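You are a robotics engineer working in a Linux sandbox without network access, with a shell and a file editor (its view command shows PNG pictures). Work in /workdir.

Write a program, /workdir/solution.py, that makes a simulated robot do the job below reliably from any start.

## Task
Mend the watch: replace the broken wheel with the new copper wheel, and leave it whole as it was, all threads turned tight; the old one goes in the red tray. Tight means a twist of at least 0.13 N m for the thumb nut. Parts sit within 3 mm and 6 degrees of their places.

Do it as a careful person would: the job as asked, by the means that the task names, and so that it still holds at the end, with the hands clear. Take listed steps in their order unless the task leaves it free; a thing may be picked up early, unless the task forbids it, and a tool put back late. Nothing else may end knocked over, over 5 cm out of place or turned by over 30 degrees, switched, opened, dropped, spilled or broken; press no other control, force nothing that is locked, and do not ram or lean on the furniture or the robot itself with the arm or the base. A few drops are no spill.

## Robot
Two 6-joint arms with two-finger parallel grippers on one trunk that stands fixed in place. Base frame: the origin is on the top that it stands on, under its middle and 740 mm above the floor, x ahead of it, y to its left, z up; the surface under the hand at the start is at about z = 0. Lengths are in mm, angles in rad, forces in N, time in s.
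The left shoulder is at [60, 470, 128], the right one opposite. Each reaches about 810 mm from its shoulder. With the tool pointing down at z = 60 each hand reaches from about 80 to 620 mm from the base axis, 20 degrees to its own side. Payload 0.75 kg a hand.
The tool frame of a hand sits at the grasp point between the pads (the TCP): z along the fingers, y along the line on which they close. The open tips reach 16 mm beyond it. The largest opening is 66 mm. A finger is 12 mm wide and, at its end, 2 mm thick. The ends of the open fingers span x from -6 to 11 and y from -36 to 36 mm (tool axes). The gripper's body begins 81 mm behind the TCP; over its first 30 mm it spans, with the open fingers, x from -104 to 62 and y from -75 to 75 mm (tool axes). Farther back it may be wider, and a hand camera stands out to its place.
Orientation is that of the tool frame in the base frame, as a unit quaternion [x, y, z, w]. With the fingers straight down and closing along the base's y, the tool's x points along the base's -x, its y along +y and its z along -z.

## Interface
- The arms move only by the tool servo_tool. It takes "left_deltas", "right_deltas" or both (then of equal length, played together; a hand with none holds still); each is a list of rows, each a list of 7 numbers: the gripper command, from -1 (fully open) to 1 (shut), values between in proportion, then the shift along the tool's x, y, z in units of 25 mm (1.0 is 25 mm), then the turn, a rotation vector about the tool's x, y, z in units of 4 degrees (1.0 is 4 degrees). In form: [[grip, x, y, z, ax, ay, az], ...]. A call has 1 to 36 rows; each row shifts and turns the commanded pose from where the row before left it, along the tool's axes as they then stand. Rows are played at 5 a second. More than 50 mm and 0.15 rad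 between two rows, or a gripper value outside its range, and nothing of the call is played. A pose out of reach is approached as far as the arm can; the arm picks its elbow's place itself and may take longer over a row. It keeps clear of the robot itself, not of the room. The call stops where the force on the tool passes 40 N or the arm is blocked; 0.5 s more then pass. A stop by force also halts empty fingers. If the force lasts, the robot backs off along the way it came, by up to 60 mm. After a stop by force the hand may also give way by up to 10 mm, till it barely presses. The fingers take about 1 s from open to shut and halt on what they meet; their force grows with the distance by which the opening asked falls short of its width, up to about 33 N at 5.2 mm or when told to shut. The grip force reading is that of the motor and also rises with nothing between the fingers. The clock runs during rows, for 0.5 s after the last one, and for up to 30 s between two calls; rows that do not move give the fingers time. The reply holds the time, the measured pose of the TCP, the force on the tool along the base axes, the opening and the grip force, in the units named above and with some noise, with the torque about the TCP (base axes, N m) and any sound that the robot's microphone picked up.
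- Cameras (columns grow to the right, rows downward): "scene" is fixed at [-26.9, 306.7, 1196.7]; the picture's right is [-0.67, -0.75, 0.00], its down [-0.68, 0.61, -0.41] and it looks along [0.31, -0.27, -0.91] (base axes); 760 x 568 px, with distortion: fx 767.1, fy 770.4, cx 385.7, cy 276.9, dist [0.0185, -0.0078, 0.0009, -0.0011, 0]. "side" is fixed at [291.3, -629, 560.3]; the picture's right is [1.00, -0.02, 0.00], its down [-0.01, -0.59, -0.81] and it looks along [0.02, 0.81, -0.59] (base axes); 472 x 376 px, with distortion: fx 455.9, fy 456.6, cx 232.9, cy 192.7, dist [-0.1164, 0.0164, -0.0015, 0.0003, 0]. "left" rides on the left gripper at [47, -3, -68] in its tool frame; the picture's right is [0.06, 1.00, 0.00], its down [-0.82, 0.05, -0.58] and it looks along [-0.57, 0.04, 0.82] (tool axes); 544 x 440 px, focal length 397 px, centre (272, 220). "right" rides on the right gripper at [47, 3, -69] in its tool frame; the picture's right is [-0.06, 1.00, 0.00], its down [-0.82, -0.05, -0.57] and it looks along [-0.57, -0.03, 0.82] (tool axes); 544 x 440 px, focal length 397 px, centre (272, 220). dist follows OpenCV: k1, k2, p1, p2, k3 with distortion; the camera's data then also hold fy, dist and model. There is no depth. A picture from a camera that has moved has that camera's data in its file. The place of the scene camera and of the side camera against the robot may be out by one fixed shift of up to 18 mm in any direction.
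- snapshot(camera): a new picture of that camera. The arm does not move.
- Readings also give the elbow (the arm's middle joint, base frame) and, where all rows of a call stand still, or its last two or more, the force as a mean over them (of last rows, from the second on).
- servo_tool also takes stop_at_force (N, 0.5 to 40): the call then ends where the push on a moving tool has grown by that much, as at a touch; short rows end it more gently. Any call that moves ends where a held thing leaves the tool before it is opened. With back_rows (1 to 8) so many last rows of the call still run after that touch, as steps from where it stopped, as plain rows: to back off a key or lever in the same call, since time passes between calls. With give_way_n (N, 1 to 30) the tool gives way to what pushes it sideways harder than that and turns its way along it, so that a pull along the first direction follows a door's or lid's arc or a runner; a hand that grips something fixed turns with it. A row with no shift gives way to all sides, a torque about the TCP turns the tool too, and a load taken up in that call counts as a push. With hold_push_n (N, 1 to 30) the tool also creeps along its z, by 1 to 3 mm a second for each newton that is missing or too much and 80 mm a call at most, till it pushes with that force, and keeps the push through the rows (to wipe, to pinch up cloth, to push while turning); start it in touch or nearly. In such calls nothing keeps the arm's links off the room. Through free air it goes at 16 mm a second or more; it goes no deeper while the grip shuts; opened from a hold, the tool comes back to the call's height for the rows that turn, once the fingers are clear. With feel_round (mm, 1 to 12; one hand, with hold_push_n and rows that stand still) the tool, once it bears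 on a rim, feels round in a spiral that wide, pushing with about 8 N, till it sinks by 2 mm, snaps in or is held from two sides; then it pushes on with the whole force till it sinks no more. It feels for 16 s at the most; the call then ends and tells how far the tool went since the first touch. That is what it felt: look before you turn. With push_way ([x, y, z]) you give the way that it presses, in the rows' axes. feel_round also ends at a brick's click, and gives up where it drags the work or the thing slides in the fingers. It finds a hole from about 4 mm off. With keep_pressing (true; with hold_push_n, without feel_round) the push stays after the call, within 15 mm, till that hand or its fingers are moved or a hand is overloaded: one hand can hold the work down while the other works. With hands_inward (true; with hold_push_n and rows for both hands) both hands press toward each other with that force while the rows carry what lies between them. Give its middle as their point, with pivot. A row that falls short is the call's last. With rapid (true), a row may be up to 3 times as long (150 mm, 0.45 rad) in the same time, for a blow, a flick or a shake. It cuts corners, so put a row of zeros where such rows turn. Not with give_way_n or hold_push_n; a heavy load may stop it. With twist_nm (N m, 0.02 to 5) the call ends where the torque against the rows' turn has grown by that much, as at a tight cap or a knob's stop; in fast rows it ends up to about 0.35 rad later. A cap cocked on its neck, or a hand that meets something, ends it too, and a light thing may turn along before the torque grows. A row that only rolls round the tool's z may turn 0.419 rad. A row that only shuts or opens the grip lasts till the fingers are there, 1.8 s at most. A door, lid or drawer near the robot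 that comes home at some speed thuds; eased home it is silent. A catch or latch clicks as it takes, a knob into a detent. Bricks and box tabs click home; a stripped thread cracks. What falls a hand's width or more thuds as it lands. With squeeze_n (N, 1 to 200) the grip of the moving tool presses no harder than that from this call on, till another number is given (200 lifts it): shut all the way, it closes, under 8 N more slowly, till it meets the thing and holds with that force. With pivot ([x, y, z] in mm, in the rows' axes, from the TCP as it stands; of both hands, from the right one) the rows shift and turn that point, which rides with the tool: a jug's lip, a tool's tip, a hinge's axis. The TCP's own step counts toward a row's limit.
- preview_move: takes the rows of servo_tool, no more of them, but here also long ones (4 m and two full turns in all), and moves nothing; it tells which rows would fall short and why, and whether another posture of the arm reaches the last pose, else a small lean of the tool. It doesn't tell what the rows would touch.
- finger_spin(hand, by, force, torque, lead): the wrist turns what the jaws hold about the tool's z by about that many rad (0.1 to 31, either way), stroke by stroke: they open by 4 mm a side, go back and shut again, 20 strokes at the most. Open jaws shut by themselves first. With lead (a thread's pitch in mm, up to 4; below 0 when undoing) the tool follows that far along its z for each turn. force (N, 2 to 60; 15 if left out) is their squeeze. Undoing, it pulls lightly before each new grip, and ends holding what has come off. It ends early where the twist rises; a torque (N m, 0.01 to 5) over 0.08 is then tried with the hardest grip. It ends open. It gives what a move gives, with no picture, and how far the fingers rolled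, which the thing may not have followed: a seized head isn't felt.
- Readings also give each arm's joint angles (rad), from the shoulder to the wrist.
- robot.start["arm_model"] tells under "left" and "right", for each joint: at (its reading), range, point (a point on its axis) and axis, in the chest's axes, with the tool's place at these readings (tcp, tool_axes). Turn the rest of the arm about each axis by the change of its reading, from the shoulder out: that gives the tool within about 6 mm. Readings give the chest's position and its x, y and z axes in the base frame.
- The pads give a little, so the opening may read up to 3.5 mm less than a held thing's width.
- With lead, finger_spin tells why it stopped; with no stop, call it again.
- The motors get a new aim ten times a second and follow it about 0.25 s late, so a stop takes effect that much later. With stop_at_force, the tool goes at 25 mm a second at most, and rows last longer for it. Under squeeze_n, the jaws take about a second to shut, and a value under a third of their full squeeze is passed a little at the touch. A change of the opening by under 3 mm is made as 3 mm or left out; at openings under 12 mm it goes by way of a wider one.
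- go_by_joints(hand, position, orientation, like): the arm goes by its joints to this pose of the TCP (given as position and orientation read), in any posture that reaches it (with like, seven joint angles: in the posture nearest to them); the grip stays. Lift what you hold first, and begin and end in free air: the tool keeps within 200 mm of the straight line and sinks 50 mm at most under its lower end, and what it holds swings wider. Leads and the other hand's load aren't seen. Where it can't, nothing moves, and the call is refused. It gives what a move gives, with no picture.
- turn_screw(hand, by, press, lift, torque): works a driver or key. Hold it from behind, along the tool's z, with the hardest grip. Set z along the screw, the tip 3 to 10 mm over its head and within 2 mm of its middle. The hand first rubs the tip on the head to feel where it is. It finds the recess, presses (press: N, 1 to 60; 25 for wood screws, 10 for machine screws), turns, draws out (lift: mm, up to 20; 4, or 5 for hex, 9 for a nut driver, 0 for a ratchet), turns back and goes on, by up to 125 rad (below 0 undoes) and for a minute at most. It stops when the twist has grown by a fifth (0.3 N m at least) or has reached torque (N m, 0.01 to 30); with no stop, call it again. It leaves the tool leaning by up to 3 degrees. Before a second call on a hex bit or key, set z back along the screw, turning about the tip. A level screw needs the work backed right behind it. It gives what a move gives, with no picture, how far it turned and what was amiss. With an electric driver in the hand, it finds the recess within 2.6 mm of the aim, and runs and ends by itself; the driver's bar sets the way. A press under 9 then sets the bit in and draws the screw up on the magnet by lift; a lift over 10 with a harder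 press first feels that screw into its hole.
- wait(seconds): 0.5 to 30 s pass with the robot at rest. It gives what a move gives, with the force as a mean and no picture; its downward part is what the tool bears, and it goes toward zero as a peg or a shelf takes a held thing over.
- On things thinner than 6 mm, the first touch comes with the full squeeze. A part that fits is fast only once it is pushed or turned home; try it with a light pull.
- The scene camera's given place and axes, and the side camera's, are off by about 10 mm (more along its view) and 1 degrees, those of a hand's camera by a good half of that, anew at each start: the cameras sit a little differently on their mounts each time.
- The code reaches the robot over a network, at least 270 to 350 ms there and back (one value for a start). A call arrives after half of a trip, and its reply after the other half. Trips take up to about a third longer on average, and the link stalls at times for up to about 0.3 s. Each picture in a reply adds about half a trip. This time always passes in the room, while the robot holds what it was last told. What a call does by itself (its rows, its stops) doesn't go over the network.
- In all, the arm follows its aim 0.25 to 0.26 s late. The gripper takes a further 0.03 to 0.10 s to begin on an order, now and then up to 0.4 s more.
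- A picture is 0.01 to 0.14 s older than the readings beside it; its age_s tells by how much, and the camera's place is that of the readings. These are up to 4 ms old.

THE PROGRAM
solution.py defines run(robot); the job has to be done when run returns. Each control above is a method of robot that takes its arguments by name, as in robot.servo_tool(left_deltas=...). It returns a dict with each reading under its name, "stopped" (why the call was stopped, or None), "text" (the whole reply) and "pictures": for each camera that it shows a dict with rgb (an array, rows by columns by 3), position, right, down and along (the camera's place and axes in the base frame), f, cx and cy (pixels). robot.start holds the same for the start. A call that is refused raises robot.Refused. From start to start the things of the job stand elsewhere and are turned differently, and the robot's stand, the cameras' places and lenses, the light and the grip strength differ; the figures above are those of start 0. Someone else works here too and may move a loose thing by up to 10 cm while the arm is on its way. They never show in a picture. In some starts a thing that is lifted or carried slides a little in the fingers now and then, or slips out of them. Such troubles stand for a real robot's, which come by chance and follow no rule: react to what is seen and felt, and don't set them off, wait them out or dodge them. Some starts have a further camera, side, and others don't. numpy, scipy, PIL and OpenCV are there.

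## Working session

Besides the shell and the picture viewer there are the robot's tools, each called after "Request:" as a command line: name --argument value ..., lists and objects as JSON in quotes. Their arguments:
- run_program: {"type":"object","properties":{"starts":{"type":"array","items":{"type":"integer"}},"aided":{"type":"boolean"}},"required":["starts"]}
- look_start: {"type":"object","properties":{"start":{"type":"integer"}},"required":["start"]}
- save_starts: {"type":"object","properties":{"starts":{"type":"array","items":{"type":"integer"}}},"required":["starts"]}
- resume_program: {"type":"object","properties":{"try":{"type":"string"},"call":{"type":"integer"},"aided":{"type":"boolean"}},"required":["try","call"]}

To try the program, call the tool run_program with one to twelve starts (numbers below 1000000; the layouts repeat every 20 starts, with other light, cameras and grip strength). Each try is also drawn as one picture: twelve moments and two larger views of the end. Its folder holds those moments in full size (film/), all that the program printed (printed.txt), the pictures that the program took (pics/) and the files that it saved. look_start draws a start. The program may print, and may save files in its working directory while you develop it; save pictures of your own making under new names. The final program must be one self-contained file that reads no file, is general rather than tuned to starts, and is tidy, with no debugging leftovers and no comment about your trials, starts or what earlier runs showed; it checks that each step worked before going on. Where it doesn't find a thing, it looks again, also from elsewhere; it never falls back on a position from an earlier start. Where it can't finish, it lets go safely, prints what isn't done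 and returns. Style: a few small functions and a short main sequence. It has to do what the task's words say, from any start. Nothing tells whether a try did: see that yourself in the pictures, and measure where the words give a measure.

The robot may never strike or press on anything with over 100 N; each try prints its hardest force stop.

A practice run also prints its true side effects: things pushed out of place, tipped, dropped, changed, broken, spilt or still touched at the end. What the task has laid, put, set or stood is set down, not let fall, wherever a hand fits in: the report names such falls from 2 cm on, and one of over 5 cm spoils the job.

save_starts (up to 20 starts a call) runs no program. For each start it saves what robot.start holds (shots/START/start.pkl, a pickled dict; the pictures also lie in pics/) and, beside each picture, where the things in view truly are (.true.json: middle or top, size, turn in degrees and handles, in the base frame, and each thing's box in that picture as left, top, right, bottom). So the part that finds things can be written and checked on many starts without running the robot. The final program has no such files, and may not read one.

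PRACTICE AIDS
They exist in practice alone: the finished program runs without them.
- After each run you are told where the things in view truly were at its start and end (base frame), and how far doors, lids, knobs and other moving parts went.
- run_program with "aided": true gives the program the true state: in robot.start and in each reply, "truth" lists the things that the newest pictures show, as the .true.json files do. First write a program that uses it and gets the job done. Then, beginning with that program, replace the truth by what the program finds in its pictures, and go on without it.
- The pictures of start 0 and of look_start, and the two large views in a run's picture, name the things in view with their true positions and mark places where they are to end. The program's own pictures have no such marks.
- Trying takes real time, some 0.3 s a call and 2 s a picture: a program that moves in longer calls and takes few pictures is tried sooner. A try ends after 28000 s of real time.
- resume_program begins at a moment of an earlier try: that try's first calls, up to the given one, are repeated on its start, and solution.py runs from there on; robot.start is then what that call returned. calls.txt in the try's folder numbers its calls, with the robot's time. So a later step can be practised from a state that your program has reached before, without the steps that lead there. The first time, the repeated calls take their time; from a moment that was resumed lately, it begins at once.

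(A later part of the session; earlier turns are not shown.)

Request:
run_program --starts '[1,2,3,4,6,8,9,10,12,13,15,17]' --aided true

```text
start 1: the program ran to its end; ended at 44 s after 26 calls; force stops 0; side effects: none; picture: runs/014_start1/film.png
truly, at the start (base frame, mm): brass centre wheel middle [318.0, -40.0, 27.0], turned -90.0 degrees; copper wheel middle [295.0, -345.0, 9.0], turned -26.0 degrees; small steel wheel middle [298.0, -75.0, 21.0], turned 71.0 degrees; dial ring middle [318.0, -40.0, 36.0], turned -90.0 degrees; short hour hand middle [309.0, -56.0, 46.0], turned 150.0 degrees; long minute hand middle [343.0, -40.0, 56.0], turned -90.0 degrees; thumb nut middle [354.0, -102.0, 45.0], turned -90.0 degrees; thumb nut middle [354.0, 22.0, 45.0], turned -90.0 degrees; thumb nut middle [246.0, -40.0, 45.0], turned -90.0 degrees; centre cap middle [318.0, -40.0, 68.0], turned -90.0 degrees; broken wheel middle [307.0, 3.0, 21.0], turned -66.0 degrees; watch scrap top [342.0, -245.0, 4.0], turned 4.0 degrees; watch case middle [358.0, -40.0, 38.0], turned -90.0 degrees; red tray middle [342.0, -245.0, 10.0], turned 4.0 degrees; leaflet middle [615.0, -65.0, 133.0], turned -88.0 degrees; green plug middle [407.0, 418.0, 6.0], turned -90.0 degrees
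truly, at the end (base frame, mm): brass centre wheel middle [318.0, -40.0, 27.0], turned -90.0 degrees; copper wheel middle [295.0, -345.0, 9.0], turned -26.0 degrees; small steel wheel middle [298.0, -75.0, 21.0], turned 71.0 degrees; dial ring middle [318.0, -40.0, 36.0], turned -90.0 degrees; short hour hand middle [309.0, -56.0, 46.0], turned 150.0 degrees; long minute hand middle [343.0, -40.0, 56.0], turned -90.0 degrees; thumb nut middle [354.0, -102.0, 45.0], turned -90.0 degrees; thumb nut middle [354.0, 22.0, 45.0], turned -90.0 degrees; thumb nut middle [246.0, -40.0, 45.0], turned -90.0 degrees; centre cap middle [318.0, -40.0, 68.0], turned -90.0 degrees; broken wheel middle [307.0, 3.0, 21.0], turned -66.0 degrees; watch scrap top [342.0, -245.0, 4.0], turned 4.0 degrees; green lead middle [286.0, 525.0, 2.0]; green lead middle [286.0, 440.0, 2.0]; green plug middle [407.0, 503.0, 6.0], turned -90.0 degrees; green plug middle [407.0, 462.0, 6.0], turned -90.0 degrees
True [-2.24 -2.64 -4.26 -0.    0.    0.  ]
True [ 6.81 -1.85 -3.82  0.   -0.   -0.02]
1 rest l t3 tips [  2.3  538.96 191.42] lean [-0.93 -0.11] yaw -0.0 cmd- [-0.55  0.77  0.47] F [3.6, 0.1, 2.2] Tz -0.02 o 66.0 0.0 
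3 rest r t6 tips [   2.22 -458.57  191.98] lean [ 0.49 -0.13] yaw 0.0 cmd- [-0.45 -1.27 -0.13] F [6.6, -0.7, 2.4] Tz 0.03 o 66.0 0.1 
6  l t11 tips [-20.96  55.59 135.81] lean [-0.52 -0.51] yaw -45.0 cmd- [ 1.14 -0.77 -2.42] F [-5.9, 9.5, -3.8] Tz 0.01 o 66.0 0.1 
   sight 6 True [ 2.17  1.7  -0.55  1.2   0.26  1.42]
8  l t15 tips [-37.13  39.92 104.23] lean [-0.65 -0.6 ] yaw 20.0 cmd- [-2.59 -0.36 -5.9 ] F [1.5, -1.5, 4.1] Tz -0.03 o 66.0 0.1 
   sight 8 True [-0.8   0.25 -0.13  0.03 -0.14 -0.05]
11  r t22 tips [-18.24 -55.71 131.72] lean [ 0.2 -0.5] yaw 44.8 cmd- [-1.53  0.91  1.26] F [-4.8, -7.8, -2.8] Tz 0.0 o 66.0 0.1 
   sight 11 True [-7.24 -1.31 10.69  2.92  3.98 -6.36]
13  r t26 tips [-37.39 -39.18 101.51] lean [ 0.5  -0.66] yaw -19.8 cmd- [-2.19 -0.53 -3.61] F [0.3, 2.3, 2.5] Tz -0.03 o 66.0 0.1 
   sight 13 False [0. 0. 0. 0. 0. 0.]
copper wheel [([295.0, -345.0, 9.0], -26.0, 0)]
15  r t29 tips [ -30.34 -303.6   131.04] lean [ 0.34 -0.58] yaw 0.1 cmd- [-2.17 -1.35  0.91] F [3.6, 2.7, -1.0] Tz 0.02 o 66.0 0.1 
[([295.0, -345.0, 9.0], -26.0, 0)]
copper wheel [([295.0, -345.0, 9.0], -26.0, 0)]
17  r t32 tips [ -28.54 -301.09   49.99] lean [ 0.63 -0.92] yaw -0.2 cmd- [-3.35 -3.64 -3.02] F [1.0, -0.7, 3.4] Tz -0.05 o 66.0 0.0 
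[([295.0, -345.0, 9.0], -26.0, 0)]
red tray [([342.0, -245.0, 10.0], 4.0, 0)]
20  r t36 tips [  14.48 -207.3   131.54] lean [ 0.38 -0.48] yaw 0.1 cmd- [-0.28  2.52  0.9 ] F [-5.4, -5.4, -2.0] Tz 0.06 o 66.0 0.1 
[([342.0, -245.0, 10.0], 4.0, 0)]
red tray [([342.0, -245.0, 10.0], 4.0, 0)]
22  r t38 tips [  18.14 -203.6    56.17] lean [ 0.52 -0.94] yaw -0.2 cmd- [-3.3  -1.09 -3.72] F [0.6, 1.0, 3.5] Tz -0.08 o 66.0 0.1 
[([342.0, -245.0, 10.0], 4.0, 0)]

start 2: the program ran to its end; ended at 44 s after 26 calls; force stops 0; side effects: none; picture: runs/014_start2/film.png
truly, at the start (base frame, mm): brass centre wheel middle [368.0, 10.0, 27.0], turned -90.0 degrees; copper wheel middle [278.0, -196.0, 9.0], turned 112.0 degrees; small steel wheel middle [348.0, -25.0, 21.0], turned 71.0 degrees; dial ring middle [368.0, 10.0, 36.0], turned -90.0 degrees; short hour hand middle [359.0, -6.0, 46.0], turned 150.0 degrees; long minute hand middle [393.0, 10.0, 56.0], turned -90.0 degrees; thumb nut middle [404.0, -52.0, 45.0], turned -90.0 degrees; thumb nut middle [404.0, 73.0, 45.0], turned -90.0 degrees; thumb nut middle [296.0, 10.0, 45.0], turned -90.0 degrees; centre cap middle [368.0, 10.0, 68.0], turned -90.0 degrees; broken wheel middle [357.0, 53.0, 21.0], turned -66.0 degrees; watch scrap top [437.0, -167.0, 4.0], turned 30.0 degrees; red tray middle [437.0, -167.0, 10.0], turned 30.0 degrees; watch case middle [408.0, 10.0, 38.0], turned -90.0 degrees; leaflet middle [656.0, -17.0, 133.0], turned -89.0 degrees; green plug middle [457.0, 468.0, 6.0], turned -90.0 degrees
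truly, at the end (base frame, mm): brass centre wheel middle [368.0, 10.0, 27.0], turned -90.0 degrees; copper wheel middle [278.0, -196.0, 9.0], turned 112.0 degrees; small steel wheel middle [348.0, -25.0, 21.0], turned 71.0 degrees; dial ring middle [368.0, 10.0, 36.0], turned -90.0 degrees; short hour hand middle [359.0, -6.0, 46.0], turned 150.0 degrees; long minute hand middle [393.0, 10.0, 56.0], turned -90.0 degrees; thumb nut middle [404.0, -52.0, 45.0], turned -90.0 degrees; thumb nut middle [404.0, 73.0, 45.0], turned -90.0 degrees; thumb nut middle [296.0, 10.0, 45.0], turned -90.0 degrees; centre cap middle [368.0, 10.0, 68.0], turned -90.0 degrees; broken wheel middle [357.0, 53.0, 21.0], turned -66.0 degrees; watch scrap top [437.0, -167.0, 4.0], turned 30.0 degrees; green lead middle [336.0, 490.0, 2.0]; green plug middle [457.0, 468.0, 6.0], turned -90.0 degrees; red tray middle [437.0, -167.0, 10.0], turned 30.0 degrees
True [-2.32  0.18 -1.39 -0.01 -0.   -0.  ]
True [ 5.36  2.38 -8.72 -0.    0.01 -0.  ]
1 rest l t3 tips [-50.04 486.81 190.77] lean [-0.99 -0.24] yaw 0.2 cmd- [1.85 2.87 1.07] F [4.6, 0.7, 1.7] Tz 0.05 o 66.0 0.1 
3 rest r t6 tips [ -47.96 -507.08  190.09] lean [0.68 0.1 ] yaw -0.1 cmd- [-0.35 -2.67  1.77] F [0.1, 1.3, 1.9] Tz 0.0 o 66.0 0.0 
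6  l t11 tips [-17.43  56.62 135.22] lean [-0.35 -0.24] yaw -44.8 cmd- [-2.44 -1.78 -1.92] F [-7.3, 9.5, -3.3] Tz 0.03 o 66.0 0.1 
   sight 6 True [ 3.65  1.01 -3.48  2.96 -1.7   1.36]
8  l t14 tips [-37.94  38.21  97.98] lean [-0.17 -0.34] yaw 20.1 cmd- [-1.75  1.53  0.31] F [4.4, -5.4, 2.6] Tz -0.05 o 66.0 0.0 
   sight 8 True [-0.27  1.18 -0.25  0.16 -0.08  0.01]
11  r t22 tips [-19.29 -52.17 133.89] lean [ 0.17 -0.44] yaw 45.1 cmd- [-0.55 -2.73 -0.52] F [-8.6, -12.4, -3.9] Tz -0.01 o 66.0 0.1 
   sight 11 True [-1.47  2.05 -0.39  0.62  0.64 -3.36]
13  r t26 tips [-36.8  -39.54 102.66] lean [ 0.47 -0.43] yaw -20.1 cmd- [-2.94 -0.21 -4.29] F [0.2, 1.4, 2.2] Tz 0.01 o 66.0 0.1 
   sight 13 True [ 0.43 -1.01  0.2   0.01 -0.2  -0.02]
copper wheel [([278.0, -196.0, 9.0], 112.0, 0)]
15  r t28 tips [ -99.55 -207.62  130.28] lean [-0.16  0.05] yaw -0.2 cmd- [-0.41  1.71  2.1 ] F [4.4, 7.3, 1.5] Tz -0.06 o 66.0 0.0 
[([278.0, -196.0, 9.0], 112.0, 0)]
copper wheel [([278.0, -196.0, 9.0], 112.0, 0)]
17  r t31 tips [ -96.17 -202.76   52.03] lean [ 0.79 -0.74] yaw 0.1 cmd- [-3.06 -2.48 -4.71] F [1.1, 2.2, 4.3] Tz -0.05 o 66.0 0.1 
[([278.0, -196.0, 9.0], 112.0, 0)]
red tray [([437.0, -167.0, 10.0], 30.0, 0)]
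20  r t35 tips [  57.78 -179.3   131.95] lean [ 0.43 -0.24] yaw -0.1 cmd- [1.32 2.55 1.24] F [-9.0, -7.2, -3.3] Tz -0.02 o 66.0 0.1 
[([437.0, -167.0, 10.0], 30.0, 0)]
red tray [([437.0, -167.0, 10.0], 30.0, 0)]
22  r t38 tips [  62.87 -175.97   58.04] lean [ 0.75 -0.7 ] yaw -0.2 cmd- [-3.21 -0.58 -4.86] F [2.4, 1.1, 3.6] Tz 0.03 o 66.0 0.1 
[([437.0, -167.0, 10.0], 30.0, 0)]

start 3: the program ran to its end; ended at 42 s after 26 calls; force stops 0; side effects: none; picture: runs/014_start3/film.png
truly, at the start (base frame, mm): brass centre wheel middle [318.0, -40.0, 27.0], turned -90.0 degrees; copper wheel middle [292.0, -183.0, 9.0], turned -106.0 degrees; small steel wheel middle [298.0, -75.0, 21.0], turned 71.0 degrees; dial ring middle [318.0, -40.0, 36.0], turned -90.0 degrees; short hour hand middle [309.0, -56.0, 46.0], turned 150.0 degrees; long minute hand middle [343.0, -40.0, 56.0], turned -90.0 degrees; thumb nut middle [354.0, -102.0, 45.0], turned -90.0 degrees; thumb nut middle [354.0, 22.0, 45.0], turned -90.0 degrees; thumb nut middle [246.0, -40.0, 45.0], turned -90.0 degrees; centre cap middle [318.0, -40.0, 68.0], turned -90.0 degrees; broken wheel middle [307.0, 3.0, 21.0], turned -66.0 degrees; watch scrap top [243.0, -328.0, 4.0], turned -168.0 degrees; watch case middle [358.0, -40.0, 38.0], turned -90.0 degrees; red tray middle [243.0, -328.0, 10.0], turned -168.0 degrees; leaflet middle [625.0, -24.0, 133.0], turned -87.0 degrees; green lead middle [286.0, 440.0, 2.0]
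truly, at the end (base frame, mm): brass centre wheel middle [318.0, -40.0, 27.0], turned -90.0 degrees; copper wheel middle [292.0, -183.0, 9.0], turned -106.0 degrees; small steel wheel middle [298.0, -75.0, 21.0], turned 71.0 degrees; dial ring middle [318.0, -40.0, 36.0], turned -90.0 degrees; short hour hand middle [309.0, -56.0, 46.0], turned 150.0 degrees; long minute hand middle [343.0, -40.0, 56.0], turned -90.0 degrees; thumb nut middle [354.0, -102.0, 45.0], turned -90.0 degrees; thumb nut middle [354.0, 22.0, 45.0], turned -90.0 degrees; thumb nut middle [246.0, -40.0, 45.0], turned -90.0 degrees; centre cap middle [318.0, -40.0, 68.0], turned -90.0 degrees; broken wheel middle [307.0, 3.0, 21.0], turned -66.0 degrees; watch scrap top [243.0, -328.0, 4.0], turned -168.0 degrees; green lead middle [286.0, 525.0, 2.0]; green lead middle [286.0, 440.0, 2.0]; blue lead middle [286.0, 610.0, 2.0]; red tray middle [243.0, -328.0, 10.0], turned -168.0 degrees
True [ 4.38 -0.48 -9.33  0.   -0.01 -0.  ]
True [-3.55 -1.28  4.   -0.    0.    0.  ]
1 rest l t3 tips [  2.17 537.07 190.38] lean [-0.98  0.07] yaw 0.0 cmd- [-0.45  2.57  1.47] F [7.2, 0.6, 2.8] Tz 0.01 o 65.9 0.0 
3 rest r t6 tips [   5.15 -459.89  188.6 ] lean [ 0.61 -0.12] yaw -0.2 cmd- [-3.35  0.03  3.27] F [6.2, -0.1, 3.8] Tz 0.02 o 65.9 0.0 
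6  l t11 tips [-20.07  57.42 136.57] lean [-0.57 -0.43] yaw -45.1 cmd- [ 0.24 -2.67 -3.22] F [-6.0, 11.4, -2.2] Tz 0.02 o 65.9 0.1 
   sight 6 True [ 3.57 -2.77 -2.57  1.59 -2.71  0.5 ]
8  l t14 tips [-38.75  39.3  102.78] lean [-0.53 -0.82] yaw 19.8 cmd- [-0.87  0.18 -4.28] F [-1.0, 3.2, 1.5] Tz 0.0 o 65.9 0.1 
   sight 8 True [-0.22  0.63  0.13  0.32 -0.08 -0.03]
11  r t22 tips [-20.3  -55.29 133.39] lean [ 0.09 -0.45] yaw 44.9 cmd- [ 0.47  0.41 -0.44] F [-4.7, -7.3, -1.9] Tz 0.01 o 65.9 0.0 
   sight 11 True [ 1.29  1.75 -1.7  -1.04 -1.26  1.85]
13  r t25 tips [-38.18 -38.65 101.51] lean [ 0.69 -0.74] yaw -19.7 cmd- [-1.45 -0.81 -3.54] F [1.7, 2.4, 3.7] Tz 0.01 o 65.9 0.0 
   sight 13 True [ 0.44  0.14 -0.33  0.01 -0.22 -0.08]
copper wheel [([292.0, -183.0, 9.0], -106.0, 0)]
15  r t28 tips [ -36.09 -140.67  130.73] lean [-0.21 -0.26] yaw -0.1 cmd- [ 0.27 -2.22  1.71] F [5.4, 6.7, -0.3] Tz 0.01 o 65.9 0.1 
[([292.0, -183.0, 9.0], -106.0, 0)]
copper wheel [([292.0, -183.0, 9.0], -106.0, 0)]
17  r t30 tips [ -35.74 -141.06   52.02] lean [ 0.62 -0.71] yaw 0.1 cmd- [ 0.42 -1.19 -4.57] F [-0.2, 1.0, 3.9] Tz -0.01 o 65.9 0.1 
[([292.0, -183.0, 9.0], -106.0, 0)]
red tray [([243.0, -328.0, 10.0], -168.0, 0)]
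20  r t34 tips [ -83.26 -285.09  131.59] lean [ 0.67 -0.93] yaw -0.1 cmd- [-1.39 -2.6   0.07] F [5.2, 4.5, 0.4] Tz 0.0 o 65.9 0.1 
[([243.0, -328.0, 10.0], -168.0, 0)]
red tray [([243.0, -328.0, 10.0], -168.0, 0)]
22  r t37 tips [ -81.81 -283.31   56.31] lean [ 0.6  -0.77] yaw 0.2 cmd- [-2.35 -4.08 -4.71] F [1.1, 1.2, 4.4] Tz 0.0 o 65.9 0.2 
[([243.0, -328.0, 10.0], -168.0, 0)]

start 4: the program ran to its end; ended at 46 s after 26 calls; force stops 0; side effects: none; picture: runs/014_start4/film.png
truly, at the start (base frame, mm): brass centre wheel middle [368.0, 60.0, 27.0], turned -90.0 degrees; copper wheel middle [270.0, -157.0, 9.0], turned -91.0 degrees; small steel wheel middle [348.0, 25.0, 21.0], turned 71.0 degrees; dial ring middle [368.0, 60.0, 36.0], turned -90.0 degrees; short hour hand middle [359.0, 44.0, 46.0], turned 150.0 degrees; long minute hand middle [393.0, 60.0, 56.0], turned -90.0 degrees; thumb nut middle [404.0, -2.0, 45.0], turned -90.0 degrees; thumb nut middle [404.0, 123.0, 45.0], turned -90.0 degrees; thumb nut middle [296.0, 60.0, 45.0], turned -90.0 degrees; centre cap middle [368.0, 60.0, 68.0], turned -90.0 degrees; broken wheel middle [357.0, 103.0, 21.0], turned -66.0 degrees; watch scrap top [404.0, -121.0, 4.0], turned 68.0 degrees; red tray middle [404.0, -121.0, 10.0], turned 68.0 degrees; watch case middle [408.0, 60.0, 38.0], turned -90.0 degrees; leaflet middle [670.0, 55.0, 133.0], turned -93.0 degrees
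truly, at the end (base frame, mm): brass centre wheel middle [368.0, 60.0, 27.0], turned -90.0 degrees; copper wheel middle [270.0, -157.0, 9.0], turned -91.0 degrees; small steel wheel middle [348.0, 25.0, 21.0], turned 71.0 degrees; dial ring middle [368.0, 60.0, 36.0], turned -90.0 degrees; short hour hand middle [359.0, 44.0, 46.0], turned 150.0 degrees; long minute hand middle [393.0, 60.0, 56.0], turned -90.0 degrees; thumb nut middle [404.0, -2.0, 45.0], turned -90.0 degrees; thumb nut middle [404.0, 123.0, 45.0], turned -90.0 degrees; thumb nut middle [296.0, 60.0, 45.0], turned -90.0 degrees; centre cap middle [368.0, 60.0, 68.0], turned -90.0 degrees; broken wheel middle [357.0, 103.0, 21.0], turned -66.0 degrees; watch scrap top [404.0, -121.0, 4.0], turned 68.0 degrees; red tray middle [404.0, -121.0, 10.0], turned 68.0 degrees
True [ 3.6   0.23 -2.44  0.    0.   -0.  ]
True [ 0.04  0.61  2.8   0.   -0.01  0.01]
1 rest l t3 tips [-48.29 439.33 190.21] lean [-1.02  0.05] yaw -0.3 cmd- [0.05 0.37 1.67] F [5.8, -0.2, 3.8] Tz 0.03 o 66.1 0.0 
3 rest r t7 tips [ -48.12 -558.5   189.5 ] lean [ 0.98 -0.2 ] yaw -0.0 cmd- [-0.05 -1.17  2.37] F [5.4, 0.0, 2.4] Tz -0.01 o 66.1 0.0 
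6  l t12 tips [-20.79  55.67 134.7 ] lean [-0.53 -0.28] yaw -44.8 cmd- [ 0.98 -0.9  -1.66] F [-7.0, 8.3, -2.4] Tz -0.01 o 66.1 0.0 
   sight 6 True [-2.25 -7.4   0.77 -1.93 -0.59 -1.59]
8  l t15 tips [-37.6   38.95 102.55] lean [-0.81 -0.7 ] yaw 19.7 cmd- [-1.99  0.55 -4.4 ] F [1.8, -2.3, 3.6] Tz 0.0 o 66.1 0.1 
   sight 8 True [-0.21 -0.17  0.2  -0.2  -0.37  0.2 ]
11  r t23 tips [-20.12 -56.85 134.92] lean [ 0.4  -0.13] yaw 44.8 cmd- [ 0.21  2.02 -1.27] F [-9.6, -16.6, -4.9] Tz -0.03 o 66.1 0.1 
   sight 11 True [-5.59 11.84 -0.53  2.54 -2.58 -1.56]
13  r t27 tips [-37.03 -39.8  103.28] lean [ 0.61 -0.63] yaw -20.2 cmd- [-2.59  0.2  -4.47] F [-2.4, -5.7, -0.4] Tz 0.01 o 66.1 0.0 
   sight 13 True [ 0.11 -0.39  0.21  0.09 -0.23 -0.05]
copper wheel [([270.0, -157.0, 9.0], -91.0, 0)]
15  r t30 tips [-106.96 -216.6   129.82] lean [-0.05 -0.07] yaw 0.2 cmd- [-0.93 -0.3   2.67] F [6.3, 8.0, 1.0] Tz -0.02 o 66.1 0.1 
[([270.0, -157.0, 9.0], -91.0, 0)]
copper wheel [([270.0, -157.0, 9.0], -91.0, 0)]
17  r t32 tips [-105.95 -214.72   54.2 ] lean [ 1.17 -0.98] yaw -0.0 cmd- [-1.34 -1.38 -6.35] F [0.4, 1.2, 4.0] Tz -0.03 o 66.1 0.1 
[([270.0, -157.0, 9.0], -91.0, 0)]
red tray [([404.0, -121.0, 10.0], 68.0, 0)]
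20  r t37 tips [  24.68 -183.04  134.84] lean [ 0.28 -0.29] yaw -0.1 cmd- [ 1.5   2.25 -1.53] F [-8.0, -8.0, -2.8] Tz -0.04 o 66.1 0.1 
[([404.0, -121.0, 10.0], 68.0, 0)]
red tray [([404.0, -121.0, 10.0], 68.0, 0)]
22  r t40 tips [  28.45 -179.14   60.85] lean [ 0.78 -0.71] yaw 0.3 cmd- [-1.76 -1.24 -7.43] F [1.4, 1.6, 2.7] Tz 0.03 o 66.1 0.0 
[([404.0, -121.0, 10.0], 68.0, 0)]

start 6: the program ran to its end; ended at 43 s after 26 calls; force stops 0; side effects: none; picture: runs/014_start6/film.png
truly, at the start (base frame, mm): brass centre wheel middle [368.0, 60.0, 27.0], turned -90.0 degrees; copper wheel middle [331.0, -104.0, 9.0], turned -159.0 degrees; small steel wheel middle [348.0, 25.0, 21.0], turned 71.0 degrees; dial ring middle [368.0, 60.0, 36.0], turned -90.0 degrees; short hour hand middle [359.0, 44.0, 46.0], turned 150.0 degrees; long minute hand middle [393.0, 60.0, 56.0], turned -90.0 degrees; thumb nut middle [404.0, -2.0, 45.0], turned -90.0 degrees; thumb nut middle [404.0, 122.0, 45.0], turned -90.0 degrees; thumb nut middle [296.0, 60.0, 45.0], turned -90.0 degrees; centre cap middle [368.0, 60.0, 68.0], turned -90.0 degrees; broken wheel middle [357.0, 103.0, 21.0], turned -66.0 degrees; watch scrap top [455.0, -103.0, 4.0], turned 171.0 degrees; watch case middle [408.0, 60.0, 38.0], turned -90.0 degrees; red tray middle [455.0, -103.0, 10.0], turned 171.0 degrees; leaflet middle [654.0, 1.0, 133.0], turned -89.0 degrees; green lead middle [336.0, 540.0, 2.0]
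truly, at the end (base frame, mm): brass centre wheel middle [368.0, 60.0, 27.0], turned -90.0 degrees; copper wheel middle [331.0, -104.0, 9.0], turned -159.0 degrees; small steel wheel middle [348.0, 25.0, 21.0], turned 71.0 degrees; dial ring middle [368.0, 60.0, 36.0], turned -90.0 degrees; short hour hand middle [359.0, 44.0, 46.0], turned 150.0 degrees; long minute hand middle [393.0, 60.0, 56.0], turned -90.0 degrees; thumb nut middle [404.0, -2.0, 45.0], turned -90.0 degrees; thumb nut middle [404.0, 122.0, 45.0], turned -90.0 degrees; thumb nut middle [296.0, 60.0, 45.0], turned -90.0 degrees; centre cap middle [368.0, 60.0, 68.0], turned -90.0 degrees; broken wheel middle [357.0, 103.0, 21.0], turned -66.0 degrees; watch scrap top [455.0, -103.0, 4.0], turned 171.0 degrees; green lead middle [336.0, 540.0, 2.0]; green plug middle [457.0, 518.0, 6.0], turned -90.0 degrees; green plug middle [457.0, 562.0, 6.0], turned -90.0 degrees; green lead middle [336.0, 625.0, 2.0]
True [ 1.68 -2.13 -5.67 -0.    0.   -0.  ]
True [-0.22 -1.18  5.49  0.01  0.    0.  ]
1 rest l t3 tips [-48.18 438.24 189.52] lean [-0.92 -0.1 ] yaw 0.4 cmd- [-0.05  1.47  2.37] F [3.9, 0.4, 2.9] Tz 0.0 o 66.0 0.1 
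3 rest r t6 tips [ -50.23 -558.52  190.8 ] lean [0.71 0.11] yaw 0.1 cmd- [ 1.95 -1.27  1.07] F [5.7, 0.2, 2.3] Tz -0.01 o 66.0 0.1 
6  l t10 tips [-19.17  53.89 133.19] lean [-0.39 -0.12] yaw -44.6 cmd- [-0.72  0.9  -0.16] F [-6.5, 7.3, -3.1] Tz 0.02 o 66.0 0.0 
   sight 6 True [ 1.28 -2.   -1.33  0.79 -1.    5.75]
8  l t14 tips [-37.33  39.54 100.41] lean [-0.63 -0.71] yaw 20.0 cmd- [-2.26  0.16 -2.37] F [2.1, -2.4, 2.7] Tz -0.03 o 66.0 0.0 
   sight 8 True [-0.81  1.9  -0.06  0.08 -0.06 -0.04]
11  r t21 tips [-22.03 -57.6  135.61] lean [ 0.35 -0.22] yaw 44.9 cmd- [ 2.11  2.72 -1.97] F [-10.1, -15.8, -5.2] Tz 0.0 o 66.0 0.0 
   sight 11 True [-3.44  6.27  2.36  3.32  0.83 -1.2 ]
13  r t25 tips [-38.98 -39.88 103.57] lean [ 0.38 -0.62] yaw -19.7 cmd- [-0.73  0.14 -4.9 ] F [-0.2, 0.8, 2.4] Tz 0.0 o 66.0 0.1 
   sight 13 True [-0.   -0.46  0.61  0.23 -0.01  0.07]
copper wheel [([331.0, -104.0, 9.0], -159.0, 0)]
15  r t27 tips [ -46.55 -163.44  124.51] lean [-0.62  0.42] yaw -0.1 cmd- [-0.46 -0.59  8.31] F [7.6, 10.5, 1.1] Tz -0.01 o 66.0 0.0 
[([331.0, -104.0, 9.0], -159.0, 0)]
copper wheel [([331.0, -104.0, 9.0], -159.0, 0)]
17  r t30 tips [ -45.88 -161.17   52.91] lean [ 0.9  -0.66] yaw -0.1 cmd- [-0.58 -2.07 -4.76] F [0.7, 0.9, 3.9] Tz -0.02 o 66.0 0.0 
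[([331.0, -104.0, 9.0], -159.0, 0)]
red tray [([455.0, -103.0, 10.0], 171.0, 0)]
20  r t34 tips [  76.25 -164.62  134.7 ] lean [ 0.57 -0.35] yaw -0.4 cmd- [ 0.89  1.8  -1.1 ] F [-11.8, -10.9, -4.8] Tz -0.02 o 66.0 0.0 
[([455.0, -103.0, 10.0], 171.0, 0)]
red tray [([455.0, -103.0, 10.0], 171.0, 0)]
22  r t36 tips [  79.67 -161.48   58.86] lean [ 0.91 -0.6 ] yaw -0.4 cmd- [-2.05 -0.91 -5.18] F [1.4, 1.3, 3.4] Tz 0.03 o 66.0 0.0 
[([455.0, -103.0, 10.0], 171.0, 0)]

start 8: the program ran to its end; ended at 42 s after 26 calls; force stops 0; side effects: none; picture: runs/014_start8/film.png
truly, at the start (base frame, mm): brass centre wheel middle [368.0, 10.0, 27.0], turned -90.0 degrees; copper wheel middle [385.0, -121.0, 9.0], turned 9.0 degrees; small steel wheel middle [348.0, -25.0, 21.0], turned 71.0 degrees; dial ring middle [368.0, 10.0, 36.0], turned -90.0 degrees; short hour hand middle [359.0, -6.0, 46.0], turned 150.0 degrees; long minute hand middle [393.0, 10.0, 56.0], turned -90.0 degrees; thumb nut middle [404.0, -52.0, 45.0], turned -90.0 degrees; thumb nut middle [404.0, 72.0, 45.0], turned -90.0 degrees; thumb nut middle [296.0, 10.0, 45.0], turned -90.0 degrees; centre cap middle [368.0, 10.0, 68.0], turned -90.0 degrees; broken wheel middle [357.0, 53.0, 21.0], turned -66.0 degrees; watch scrap top [340.0, -261.0, 4.0], turned -173.0 degrees; watch case middle [408.0, 10.0, 38.0], turned -90.0 degrees; red tray middle [340.0, -261.0, 10.0], turned -173.0 degrees; leaflet middle [675.0, 92.0, 133.0], turned -87.0 degrees; green plug middle [457.0, 468.0, 6.0], turned -90.0 degrees
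truly, at the end (base frame, mm): brass centre wheel middle [368.0, 10.0, 27.0], turned -90.0 degrees; copper wheel middle [385.0, -121.0, 9.0], turned 9.0 degrees; small steel wheel middle [348.0, -25.0, 21.0], turned 71.0 degrees; dial ring middle [368.0, 10.0, 36.0], turned -90.0 degrees; short hour hand middle [359.0, -6.0, 46.0], turned 150.0 degrees; long minute hand middle [393.0, 10.0, 56.0], turned -90.0 degrees; thumb nut middle [404.0, -52.0, 45.0], turned -90.0 degrees; thumb nut middle [404.0, 72.0, 45.0], turned -90.0 degrees; thumb nut middle [296.0, 10.0, 45.0], turned -90.0 degrees; centre cap middle [368.0, 10.0, 68.0], turned -90.0 degrees; broken wheel middle [357.0, 53.0, 21.0], turned -66.0 degrees; watch scrap top [340.0, -261.0, 4.0], turned -173.0 degrees; green lead middle [336.0, 490.0, 2.0]; green lead middle [336.0, 575.0, 2.0]; green plug middle [457.0, 512.0, 6.0], turned -90.0 degrees; green plug middle [457.0, 468.0, 6.0], turned -90.0 degrees
True [ 1.46 -0.   -9.49 -0.01 -0.01  0.  ]
True [-5.84  4.42  4.3  -0.   -0.01  0.  ]
1 rest l t3 tips [-46.51 489.07 191.05] lean [-0.8  -0.05] yaw -0.2 cmd- [-1.75  0.67  0.77] F [4.3, 0.6, 4.4] Tz 0.03 o 66.0 0.0 
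3 rest r t7 tips [ -48.23 -507.58  189.48] lean [ 0.86 -0.22] yaw -0.2 cmd- [ 0.05 -2.17  2.37] F [5.9, -0.6, 3.2] Tz -0.01 o 66.0 0.0 
6  l t11 tips [-21.49  55.93 134.5 ] lean [-0.74 -0.44] yaw -44.7 cmd- [ 1.66 -1.18 -1.22] F [-7.2, 8.5, -3.6] Tz 0.05 o 66.0 0.0 
   sight 6 True [ 4.57 -0.48 -1.23  2.1  -1.97  0.97]
8  l t14 tips [-37.19  40.72 101.81] lean [-0.32 -0.46] yaw 20.0 cmd- [-2.51 -1.06 -3.52] F [1.9, -2.5, 3.3] Tz -0.04 o 66.0 0.1 
   sight 8 True [-0.29  0.6  -0.07  0.35 -0.08 -0.03]
11  r t22 tips [-20.81 -55.95 133.79] lean [ 0.57 -0.42] yaw 44.8 cmd- [ 0.95  1.17 -0.42] F [-6.3, -10.4, -3.6] Tz 0.0 o 66.0 0.1 
   sight 11 True [ 0.19 -2.78  1.21  1.24  2.87 -4.87]
13  r t25 tips [-37.77 -40.15 103.42] lean [ 0.56 -0.5 ] yaw -20.2 cmd- [-1.95  0.47 -5.1 ] F [2.2, 2.1, 2.7] Tz 0.04 o 66.0 0.0 
   sight 13 True [-0.59 -0.68  0.22  0.05 -0.    0.03]
copper wheel [([385.0, -121.0, 9.0], 9.0, 0)]
15  r t27 tips [   8.23 -129.73  127.41] lean [-0.22  0.07] yaw -0.2 cmd- [-1.14 -1.34  5.76] F [8.1, 9.7, -0.7] Tz -0.03 o 66.0 0.0 
[([385.0, -121.0, 9.0], 9.0, 0)]
copper wheel [([385.0, -121.0, 9.0], 9.0, 0)]
17  r t30 tips [   9.04 -129.26   54.24] lean [ 0.74 -0.64] yaw -0.2 cmd- [-1.4  -1.07 -6.16] F [1.8, 0.1, 3.5] Tz 0.0 o 66.0 0.1 
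[([385.0, -121.0, 9.0], 9.0, 0)]
red tray [([340.0, -261.0, 10.0], -173.0, 0)]
20  r t34 tips [ -37.39 -269.98  128.72] lean [ 0.34 -0.15] yaw -0.1 cmd- [-0.35 -0.85  3.69] F [5.8, 4.8, 1.1] Tz -0.02 o 66.0 0.0 
[([340.0, -261.0, 10.0], -173.0, 0)]
red tray [([340.0, -261.0, 10.0], -173.0, 0)]
22  r t36 tips [ -35.27 -269.52   56.12] lean [ 0.71 -0.81] yaw -0.3 cmd- [-1.85 -0.91 -3.8 ] F [-0.4, 0.6, 2.9] Tz 0.03 o 66.0 0.0 
[([340.0, -261.0, 10.0], -173.0, 0)]

start 9: the program ran to its end; ended at 44 s after 26 calls; force stops 0; side effects: none; picture: runs/014_start9/film.png
truly, at the start (base frame, mm): brass centre wheel middle [318.0, -40.0, 27.0], turned -90.0 degrees; copper wheel middle [167.0, -148.0, 9.0], turned -21.0 degrees; small steel wheel middle [298.0, -75.0, 21.0], turned 71.0 degrees; dial ring middle [318.0, -40.0, 36.0], turned -90.0 degrees; short hour hand middle [309.0, -56.0, 46.0], turned 150.0 degrees; long minute hand middle [343.0, -40.0, 56.0], turned -90.0 degrees; thumb nut middle [354.0, -102.0, 45.0], turned -90.0 degrees; thumb nut middle [354.0, 22.0, 45.0], turned -90.0 degrees; thumb nut middle [246.0, -40.0, 45.0], turned -90.0 degrees; centre cap middle [318.0, -40.0, 68.0], turned -90.0 degrees; broken wheel middle [307.0, 3.0, 21.0], turned -66.0 degrees; watch scrap top [322.0, -250.0, 4.0], turned 95.0 degrees; watch case middle [358.0, -40.0, 38.0], turned -90.0 degrees; red tray middle [322.0, -250.0, 10.0], turned 95.0 degrees; leaflet middle [611.0, -71.0, 133.0], turned -93.0 degrees; green plug middle [407.0, 418.0, 6.0], turned -90.0 degrees
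truly, at the end (base frame, mm): brass centre wheel middle [318.0, -40.0, 27.0], turned -90.0 degrees; copper wheel middle [167.0, -148.0, 9.0], turned -21.0 degrees; small steel wheel middle [298.0, -75.0, 21.0], turned 71.0 degrees; dial ring middle [318.0, -40.0, 36.0], turned -90.0 degrees; short hour hand middle [309.0, -56.0, 46.0], turned 150.0 degrees; long minute hand middle [343.0, -40.0, 56.0], turned -90.0 degrees; thumb nut middle [354.0, -102.0, 45.0], turned -90.0 degrees; thumb nut middle [354.0, 22.0, 45.0], turned -90.0 degrees; thumb nut middle [246.0, -40.0, 45.0], turned -90.0 degrees; centre cap middle [318.0, -40.0, 68.0], turned -90.0 degrees; broken wheel middle [307.0, 3.0, 21.0], turned -66.0 degrees; watch scrap top [322.0, -250.0, 4.0], turned 95.0 degrees; green lead middle [286.0, 525.0, 2.0]; green lead middle [286.0, 440.0, 2.0]; green plug middle [407.0, 547.0, 6.0], turned -90.0 degrees; green plug middle [407.0, 418.0, 6.0], turned -90.0 degrees
True [-1.05 -0.61  4.6  -0.   -0.   -0.  ]
True [-4.32  4.05  4.18  0.   -0.01 -0.  ]
1 rest l t3 tips [  2.58 540.82 189.66] lean [-0.85  0.1 ] yaw -0.1 cmd- [-0.85 -1.13  2.17] F [6.2, 1.0, 4.0] Tz 0.01 o 66.1 0.0 
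3 rest r t6 tips [   1.35 -459.26  193.23] lean [ 0.49 -0.57] yaw 0.2 cmd- [ 0.55 -0.57 -1.33] F [0.5, 0.3, 3.7] Tz -0.03 o 66.1 0.0 
6  l t11 tips [-20.65  56.69 135.88] lean [-0.52 -0.3 ] yaw -44.8 cmd- [ 0.74 -1.87 -2.52] F [-5.8, 11.5, -3.7] Tz 0.03 o 66.1 0.1 
   sight 6 True [-0.92  1.08  1.74 -1.79  2.57 -1.13]
8  l t15 tips [-38.63  38.48 105.05] lean [-0.88 -0.67] yaw 19.7 cmd- [-1.07  1.   -6.65] F [0.4, -1.1, 3.6] Tz 0.02 o 66.1 0.0 
   sight 8 True [ 0.49  0.24  0.42  0.03  0.19 -0.02]
11  r t22 tips [-18.85 -57.13 133.2 ] lean [ 0.16 -0.21] yaw 44.9 cmd- [-1.03  2.31 -0.24] F [-5.5, -8.6, -3.4] Tz 0.0 o 66.1 0.0 
   sight 11 True [-0.06 -0.97 -1.34  0.27  0.86 -1.37]
13  r t26 tips [-36.47 -39.19 102.42] lean [ 0.63 -0.44] yaw -20.2 cmd- [-3.16 -0.3  -4.45] F [0.9, 0.1, 3.7] Tz 0.03 o 66.1 0.0 
   sight 13 True [ 0.24 -0.7   0.08 -0.01  0.06 -0.01]
copper wheel [([167.0, -148.0, 9.0], -21.0, 0)]
15  r t28 tips [-158.2  -105.66  129.79] lean [ 0.02 -0.31] yaw -0.4 cmd- [-2.64 -2.23  2.5 ] F [3.2, 8.7, 1.6] Tz -0.02 o 66.1 0.1 
[([167.0, -148.0, 9.0], -21.0, 0)]
copper wheel [([167.0, -148.0, 9.0], -21.0, 0)]
17  r t31 tips [-158.46 -104.52   51.58] lean [ 0.8  -0.66] yaw -0.2 cmd- [-2.11 -2.6  -4.36] F [0.5, 1.6, 4.5] Tz -0.06 o 66.1 0.0 
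[([167.0, -148.0, 9.0], -21.0, 0)]
red tray [([322.0, -250.0, 10.0], 95.0, 0)]
20  r t36 tips [  -6.72 -210.49  132.29] lean [ 0.37 -0.49] yaw -0.3 cmd- [ 0.97  0.75 -0.03] F [-4.4, -4.4, -2.9] Tz -0.01 o 66.1 0.0 
[([322.0, -250.0, 10.0], 95.0, 0)]
red tray [([322.0, -250.0, 10.0], 95.0, 0)]
22  r t38 tips [  -4.29 -207.16   56.57] lean [ 0.8  -0.58] yaw 0.2 cmd- [-1.02 -2.11 -4.36] F [1.0, 0.9, 4.3] Tz 0.02 o 66.1 0.1 
[([322.0, -250.0, 10.0], 95.0, 0)]

start 10: the program ran to its end; ended at 43 s after 26 calls; force stops 0; side effects: none; picture: runs/014_start10/film.png
truly, at the start (base frame, mm): brass centre wheel middle [318.0, 10.0, 27.0], turned -90.0 degrees; copper wheel middle [369.0, -126.0, 9.0], turned 108.0 degrees; small steel wheel middle [298.0, -25.0, 21.0], turned 71.0 degrees; dial ring middle [318.0, 10.0, 36.0], turned -90.0 degrees; short hour hand middle [309.0, -6.0, 46.0], turned 150.0 degrees; long minute hand middle [343.0, 10.0, 56.0], turned -90.0 degrees; thumb nut middle [354.0, -52.0, 45.0], turned -90.0 degrees; thumb nut middle [354.0, 72.0, 45.0], turned -90.0 degrees; thumb nut middle [246.0, 10.0, 45.0], turned -90.0 degrees; centre cap middle [318.0, 10.0, 68.0], turned -90.0 degrees; broken wheel middle [307.0, 53.0, 21.0], turned -66.0 degrees; watch scrap top [378.0, -290.0, 4.0], turned -90.0 degrees; watch case middle [358.0, 10.0, 38.0], turned -90.0 degrees; leaflet middle [617.0, 79.0, 133.0], turned -88.0 degrees; red tray middle [378.0, -290.0, 10.0], turned -90.0 degrees
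truly, at the end (base frame, mm): brass centre wheel middle [318.0, 10.0, 27.0], turned -90.0 degrees; copper wheel middle [369.0, -126.0, 9.0], turned 108.0 degrees; small steel wheel middle [298.0, -25.0, 21.0], turned 71.0 degrees; dial ring middle [318.0, 10.0, 36.0], turned -90.0 degrees; short hour hand middle [309.0, -6.0, 46.0], turned 150.0 degrees; long minute hand middle [343.0, 10.0, 56.0], turned -90.0 degrees; thumb nut middle [354.0, -52.0, 45.0], turned -90.0 degrees; thumb nut middle [354.0, 72.0, 45.0], turned -90.0 degrees; thumb nut middle [246.0, 10.0, 45.0], turned -90.0 degrees; centre cap middle [318.0, 10.0, 68.0], turned -90.0 degrees; broken wheel middle [307.0, 53.0, 21.0], turned -66.0 degrees; watch scrap top [378.0, -290.0, 4.0], turned -90.0 degrees; green lead middle [286.0, 490.0, 2.0]; green plug middle [407.0, 512.0, 6.0], turned -90.0 degrees; green plug middle [407.0, 468.0, 6.0], turned -90.0 degrees; green plug middle [407.0, 553.0, 6.0], turned -90.0 degrees
True [-4.29  1.79  8.24 -0.    0.   -0.01]
True [-1.28  0.85 -5.61  0.01 -0.01 -0.  ]
1 rest l t3 tips [  2.14 490.11 189.91] lean [-1.   -0.09] yaw -0.1 cmd- [-0.35 -0.43  1.97] F [6.2, 0.2, 3.7] Tz 0.03 o 65.9 0.0 
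3 rest r t7 tips [   3.19 -508.45  190.11] lean [ 0.77 -0.3 ] yaw -0.0 cmd- [-1.35 -1.27  1.77] F [3.6, 0.0, 2.9] Tz -0.01 o 65.9 0.0 
6  l t11 tips [-21.34  58.05 134.04] lean [-0.33 -0.38] yaw -45.0 cmd- [ 1.46 -3.2  -0.88] F [-4.8, 9.7, -3.8] Tz 0.04 o 65.9 0.1 
   sight 6 True [-3.71 -3.98  2.4  -2.81  2.25  0.55]
8  l t15 tips [-37.78  39.31 104.04] lean [-1.11 -0.44] yaw 20.3 cmd- [-1.89  0.02 -5.81] F [1.0, 0.8, 3.5] Tz -0.02 o 65.9 0.0 
   sight 8 True [ 0.19  0.2  -0.45 -0.08  0.04 -0.02]
11  r t22 tips [-20.69 -56.52 133.63] lean [ 0.45 -0.4 ] yaw 45.0 cmd- [ 0.85  1.79 -0.38] F [-5.0, -8.9, -2.7] Tz 0.03 o 65.9 0.1 
   sight 11 True [ 3.21  2.2  -3.85 -2.13 -2.87 -1.67]
13  r t26 tips [-36.78 -40.15 101.42] lean [ 0.61 -0.73] yaw -20.1 cmd- [-2.88  0.53 -3.12] F [-2.1, -2.6, 1.1] Tz -0.03 o 65.9 0.0 
   sight 13 True [-0.25 -0.92 -0.22 -0.13 -0.02 -0.01]
copper wheel [([369.0, -126.0, 9.0], 108.0, 0)]
15  r t28 tips [  43.01 -136.11  124.38] lean [-0.49  0.35] yaw -0.0 cmd- [-2.11 -0.06  8.66] F [6.3, 6.7, -1.0] Tz -0.01 o 65.9 0.0 
[([369.0, -126.0, 9.0], 108.0, 0)]
copper wheel [([369.0, -126.0, 9.0], 108.0, 0)]
17  r t30 tips [  43.22 -134.24   53.71] lean [ 0.83 -0.81] yaw 0.0 cmd- [-1.45 -0.97 -5.73] F [0.4, -0.4, 2.8] Tz 0.03 o 65.9 0.0 
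[([369.0, -126.0, 9.0], 108.0, 0)]
red tray [([378.0, -290.0, 10.0], -90.0, 0)]
20  r t35 tips [  51.03 -299.44  128.41] lean [0.07 0.36] yaw -0.0 cmd- [-1.1  -0.51  4.05] F [8.7, 3.7, 1.4] Tz 0.03 o 65.9 0.0 
[([378.0, -290.0, 10.0], -90.0, 0)]
red tray [([378.0, -290.0, 10.0], -90.0, 0)]
22  r t38 tips [  52.36 -298.09   56.95] lean [ 0.68 -0.7 ] yaw 0.1 cmd- [-1.49 -1.42 -4.63] F [1.2, 0.1, 3.3] Tz 0.04 o 65.9 0.0 
[([378.0, -290.0, 10.0], -90.0, 0)]

start 12: the program ran to its end; ended at 42 s after 26 calls; force stops 0; side effects: none; picture: runs/014_start12/film.png
truly, at the start (base frame, mm): brass centre wheel middle [318.0, 10.0, 27.0], turned -90.0 degrees; copper wheel middle [182.0, -109.0, 9.0], turned 20.0 degrees; small steel wheel middle [298.0, -25.0, 21.0], turned 71.0 degrees; dial ring middle [318.0, 10.0, 36.0], turned -90.0 degrees; short hour hand middle [309.0, -6.0, 46.0], turned 150.0 degrees; long minute hand middle [343.0, 10.0, 56.0], turned -90.0 degrees; thumb nut middle [354.0, -52.0, 45.0], turned -90.0 degrees; thumb nut middle [354.0, 72.0, 45.0], turned -90.0 degrees; thumb nut middle [246.0, 10.0, 45.0], turned -90.0 degrees; centre cap middle [318.0, 10.0, 68.0], turned -90.0 degrees; broken wheel middle [307.0, 53.0, 21.0], turned -66.0 degrees; watch scrap top [378.0, -290.0, 4.0], turned -90.0 degrees; watch case middle [358.0, 10.0, 38.0], turned -90.0 degrees; red tray middle [378.0, -290.0, 10.0], turned -90.0 degrees; leaflet middle [616.0, 29.0, 133.0], turned -91.0 degrees; green plug middle [407.0, 468.0, 6.0], turned -90.0 degrees
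truly, at the end (base frame, mm): brass centre wheel middle [318.0, 10.0, 27.0], turned -90.0 degrees; copper wheel middle [182.0, -109.0, 9.0], turned 20.0 degrees; small steel wheel middle [298.0, -25.0, 21.0], turned 71.0 degrees; dial ring middle [318.0, 10.0, 36.0], turned -90.0 degrees; short hour hand middle [309.0, -6.0, 46.0], turned 150.0 degrees; long minute hand middle [343.0, 10.0, 56.0], turned -90.0 degrees; thumb nut middle [354.0, -52.0, 45.0], turned -90.0 degrees; thumb nut middle [354.0, 72.0, 45.0], turned -90.0 degrees; thumb nut middle [246.0, 10.0, 45.0], turned -90.0 degrees; centre cap middle [318.0, 10.0, 68.0], turned -90.0 degrees; broken wheel middle [307.0, 53.0, 21.0], turned -66.0 degrees; watch scrap top [378.0, -290.0, 4.0], turned -90.0 degrees; green lead middle [286.0, 490.0, 2.0]; green lead middle [286.0, 575.0, 2.0]; green plug middle [407.0, 512.0, 6.0], turned -90.0 degrees; green plug middle [407.0, 468.0, 6.0], turned -90.0 degrees
True [-6.71 -1.99  6.98 -0.01 -0.   -0.01]
False [0. 0. 0. 0. 0. 0.]
1 rest l t3 tips [  1.6  488.8  190.11] lean [-0.53  0.17] yaw -0.0 cmd- [0.15 1.07 1.77] F [5.9, 0.0, 2.5] Tz -0.02 o 66.0 0.1 
3 rest r t6 tips [   3.37 -509.53  192.09] lean [ 0.55 -0.22] yaw 0.0 cmd- [-1.55 -0.27 -0.23] F [-1.0, -0.2, 2.2] Tz -0.03 o 66.0 0.0 
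6  l t10 tips [-22.2   56.   134.61] lean [-0.55 -0.42] yaw -45.0 cmd- [ 2.36 -1.2  -1.48] F [-5.5, 9.0, -3.1] Tz -0.02 o 66.0 0.1 
   sight 6 True [-3.43 -0.92  2.54 -2.24  2.77  1.11]
8  l t14 tips [-37.9   39.2  102.44] lean [-0.87 -0.53] yaw 19.9 cmd- [-1.78  0.27 -4.29] F [-0.4, 2.1, 0.5] Tz -0.01 o 66.0 0.0 
   sight 8 True [ 0.22 -0.02  0.22 -0.02  0.04 -0.09]
11  r t21 tips [-20.39 -56.61 132.79] lean [ 0.29 -0.38] yaw 44.7 cmd- [0.55 1.79 0.42] F [-4.9, -9.3, -2.7] Tz -0.01 o 66.0 0.0 
   sight 11 True [ 8.74 -1.9  -1.09  1.43  1.6  -0.58]
13  r t25 tips [-39.05 -38.81 102.21] lean [ 0.65 -0.66] yaw -19.8 cmd- [-0.64 -0.71 -4.01] F [-0.7, -2.1, 1.0] Tz 0.03 o 66.0 0.1 
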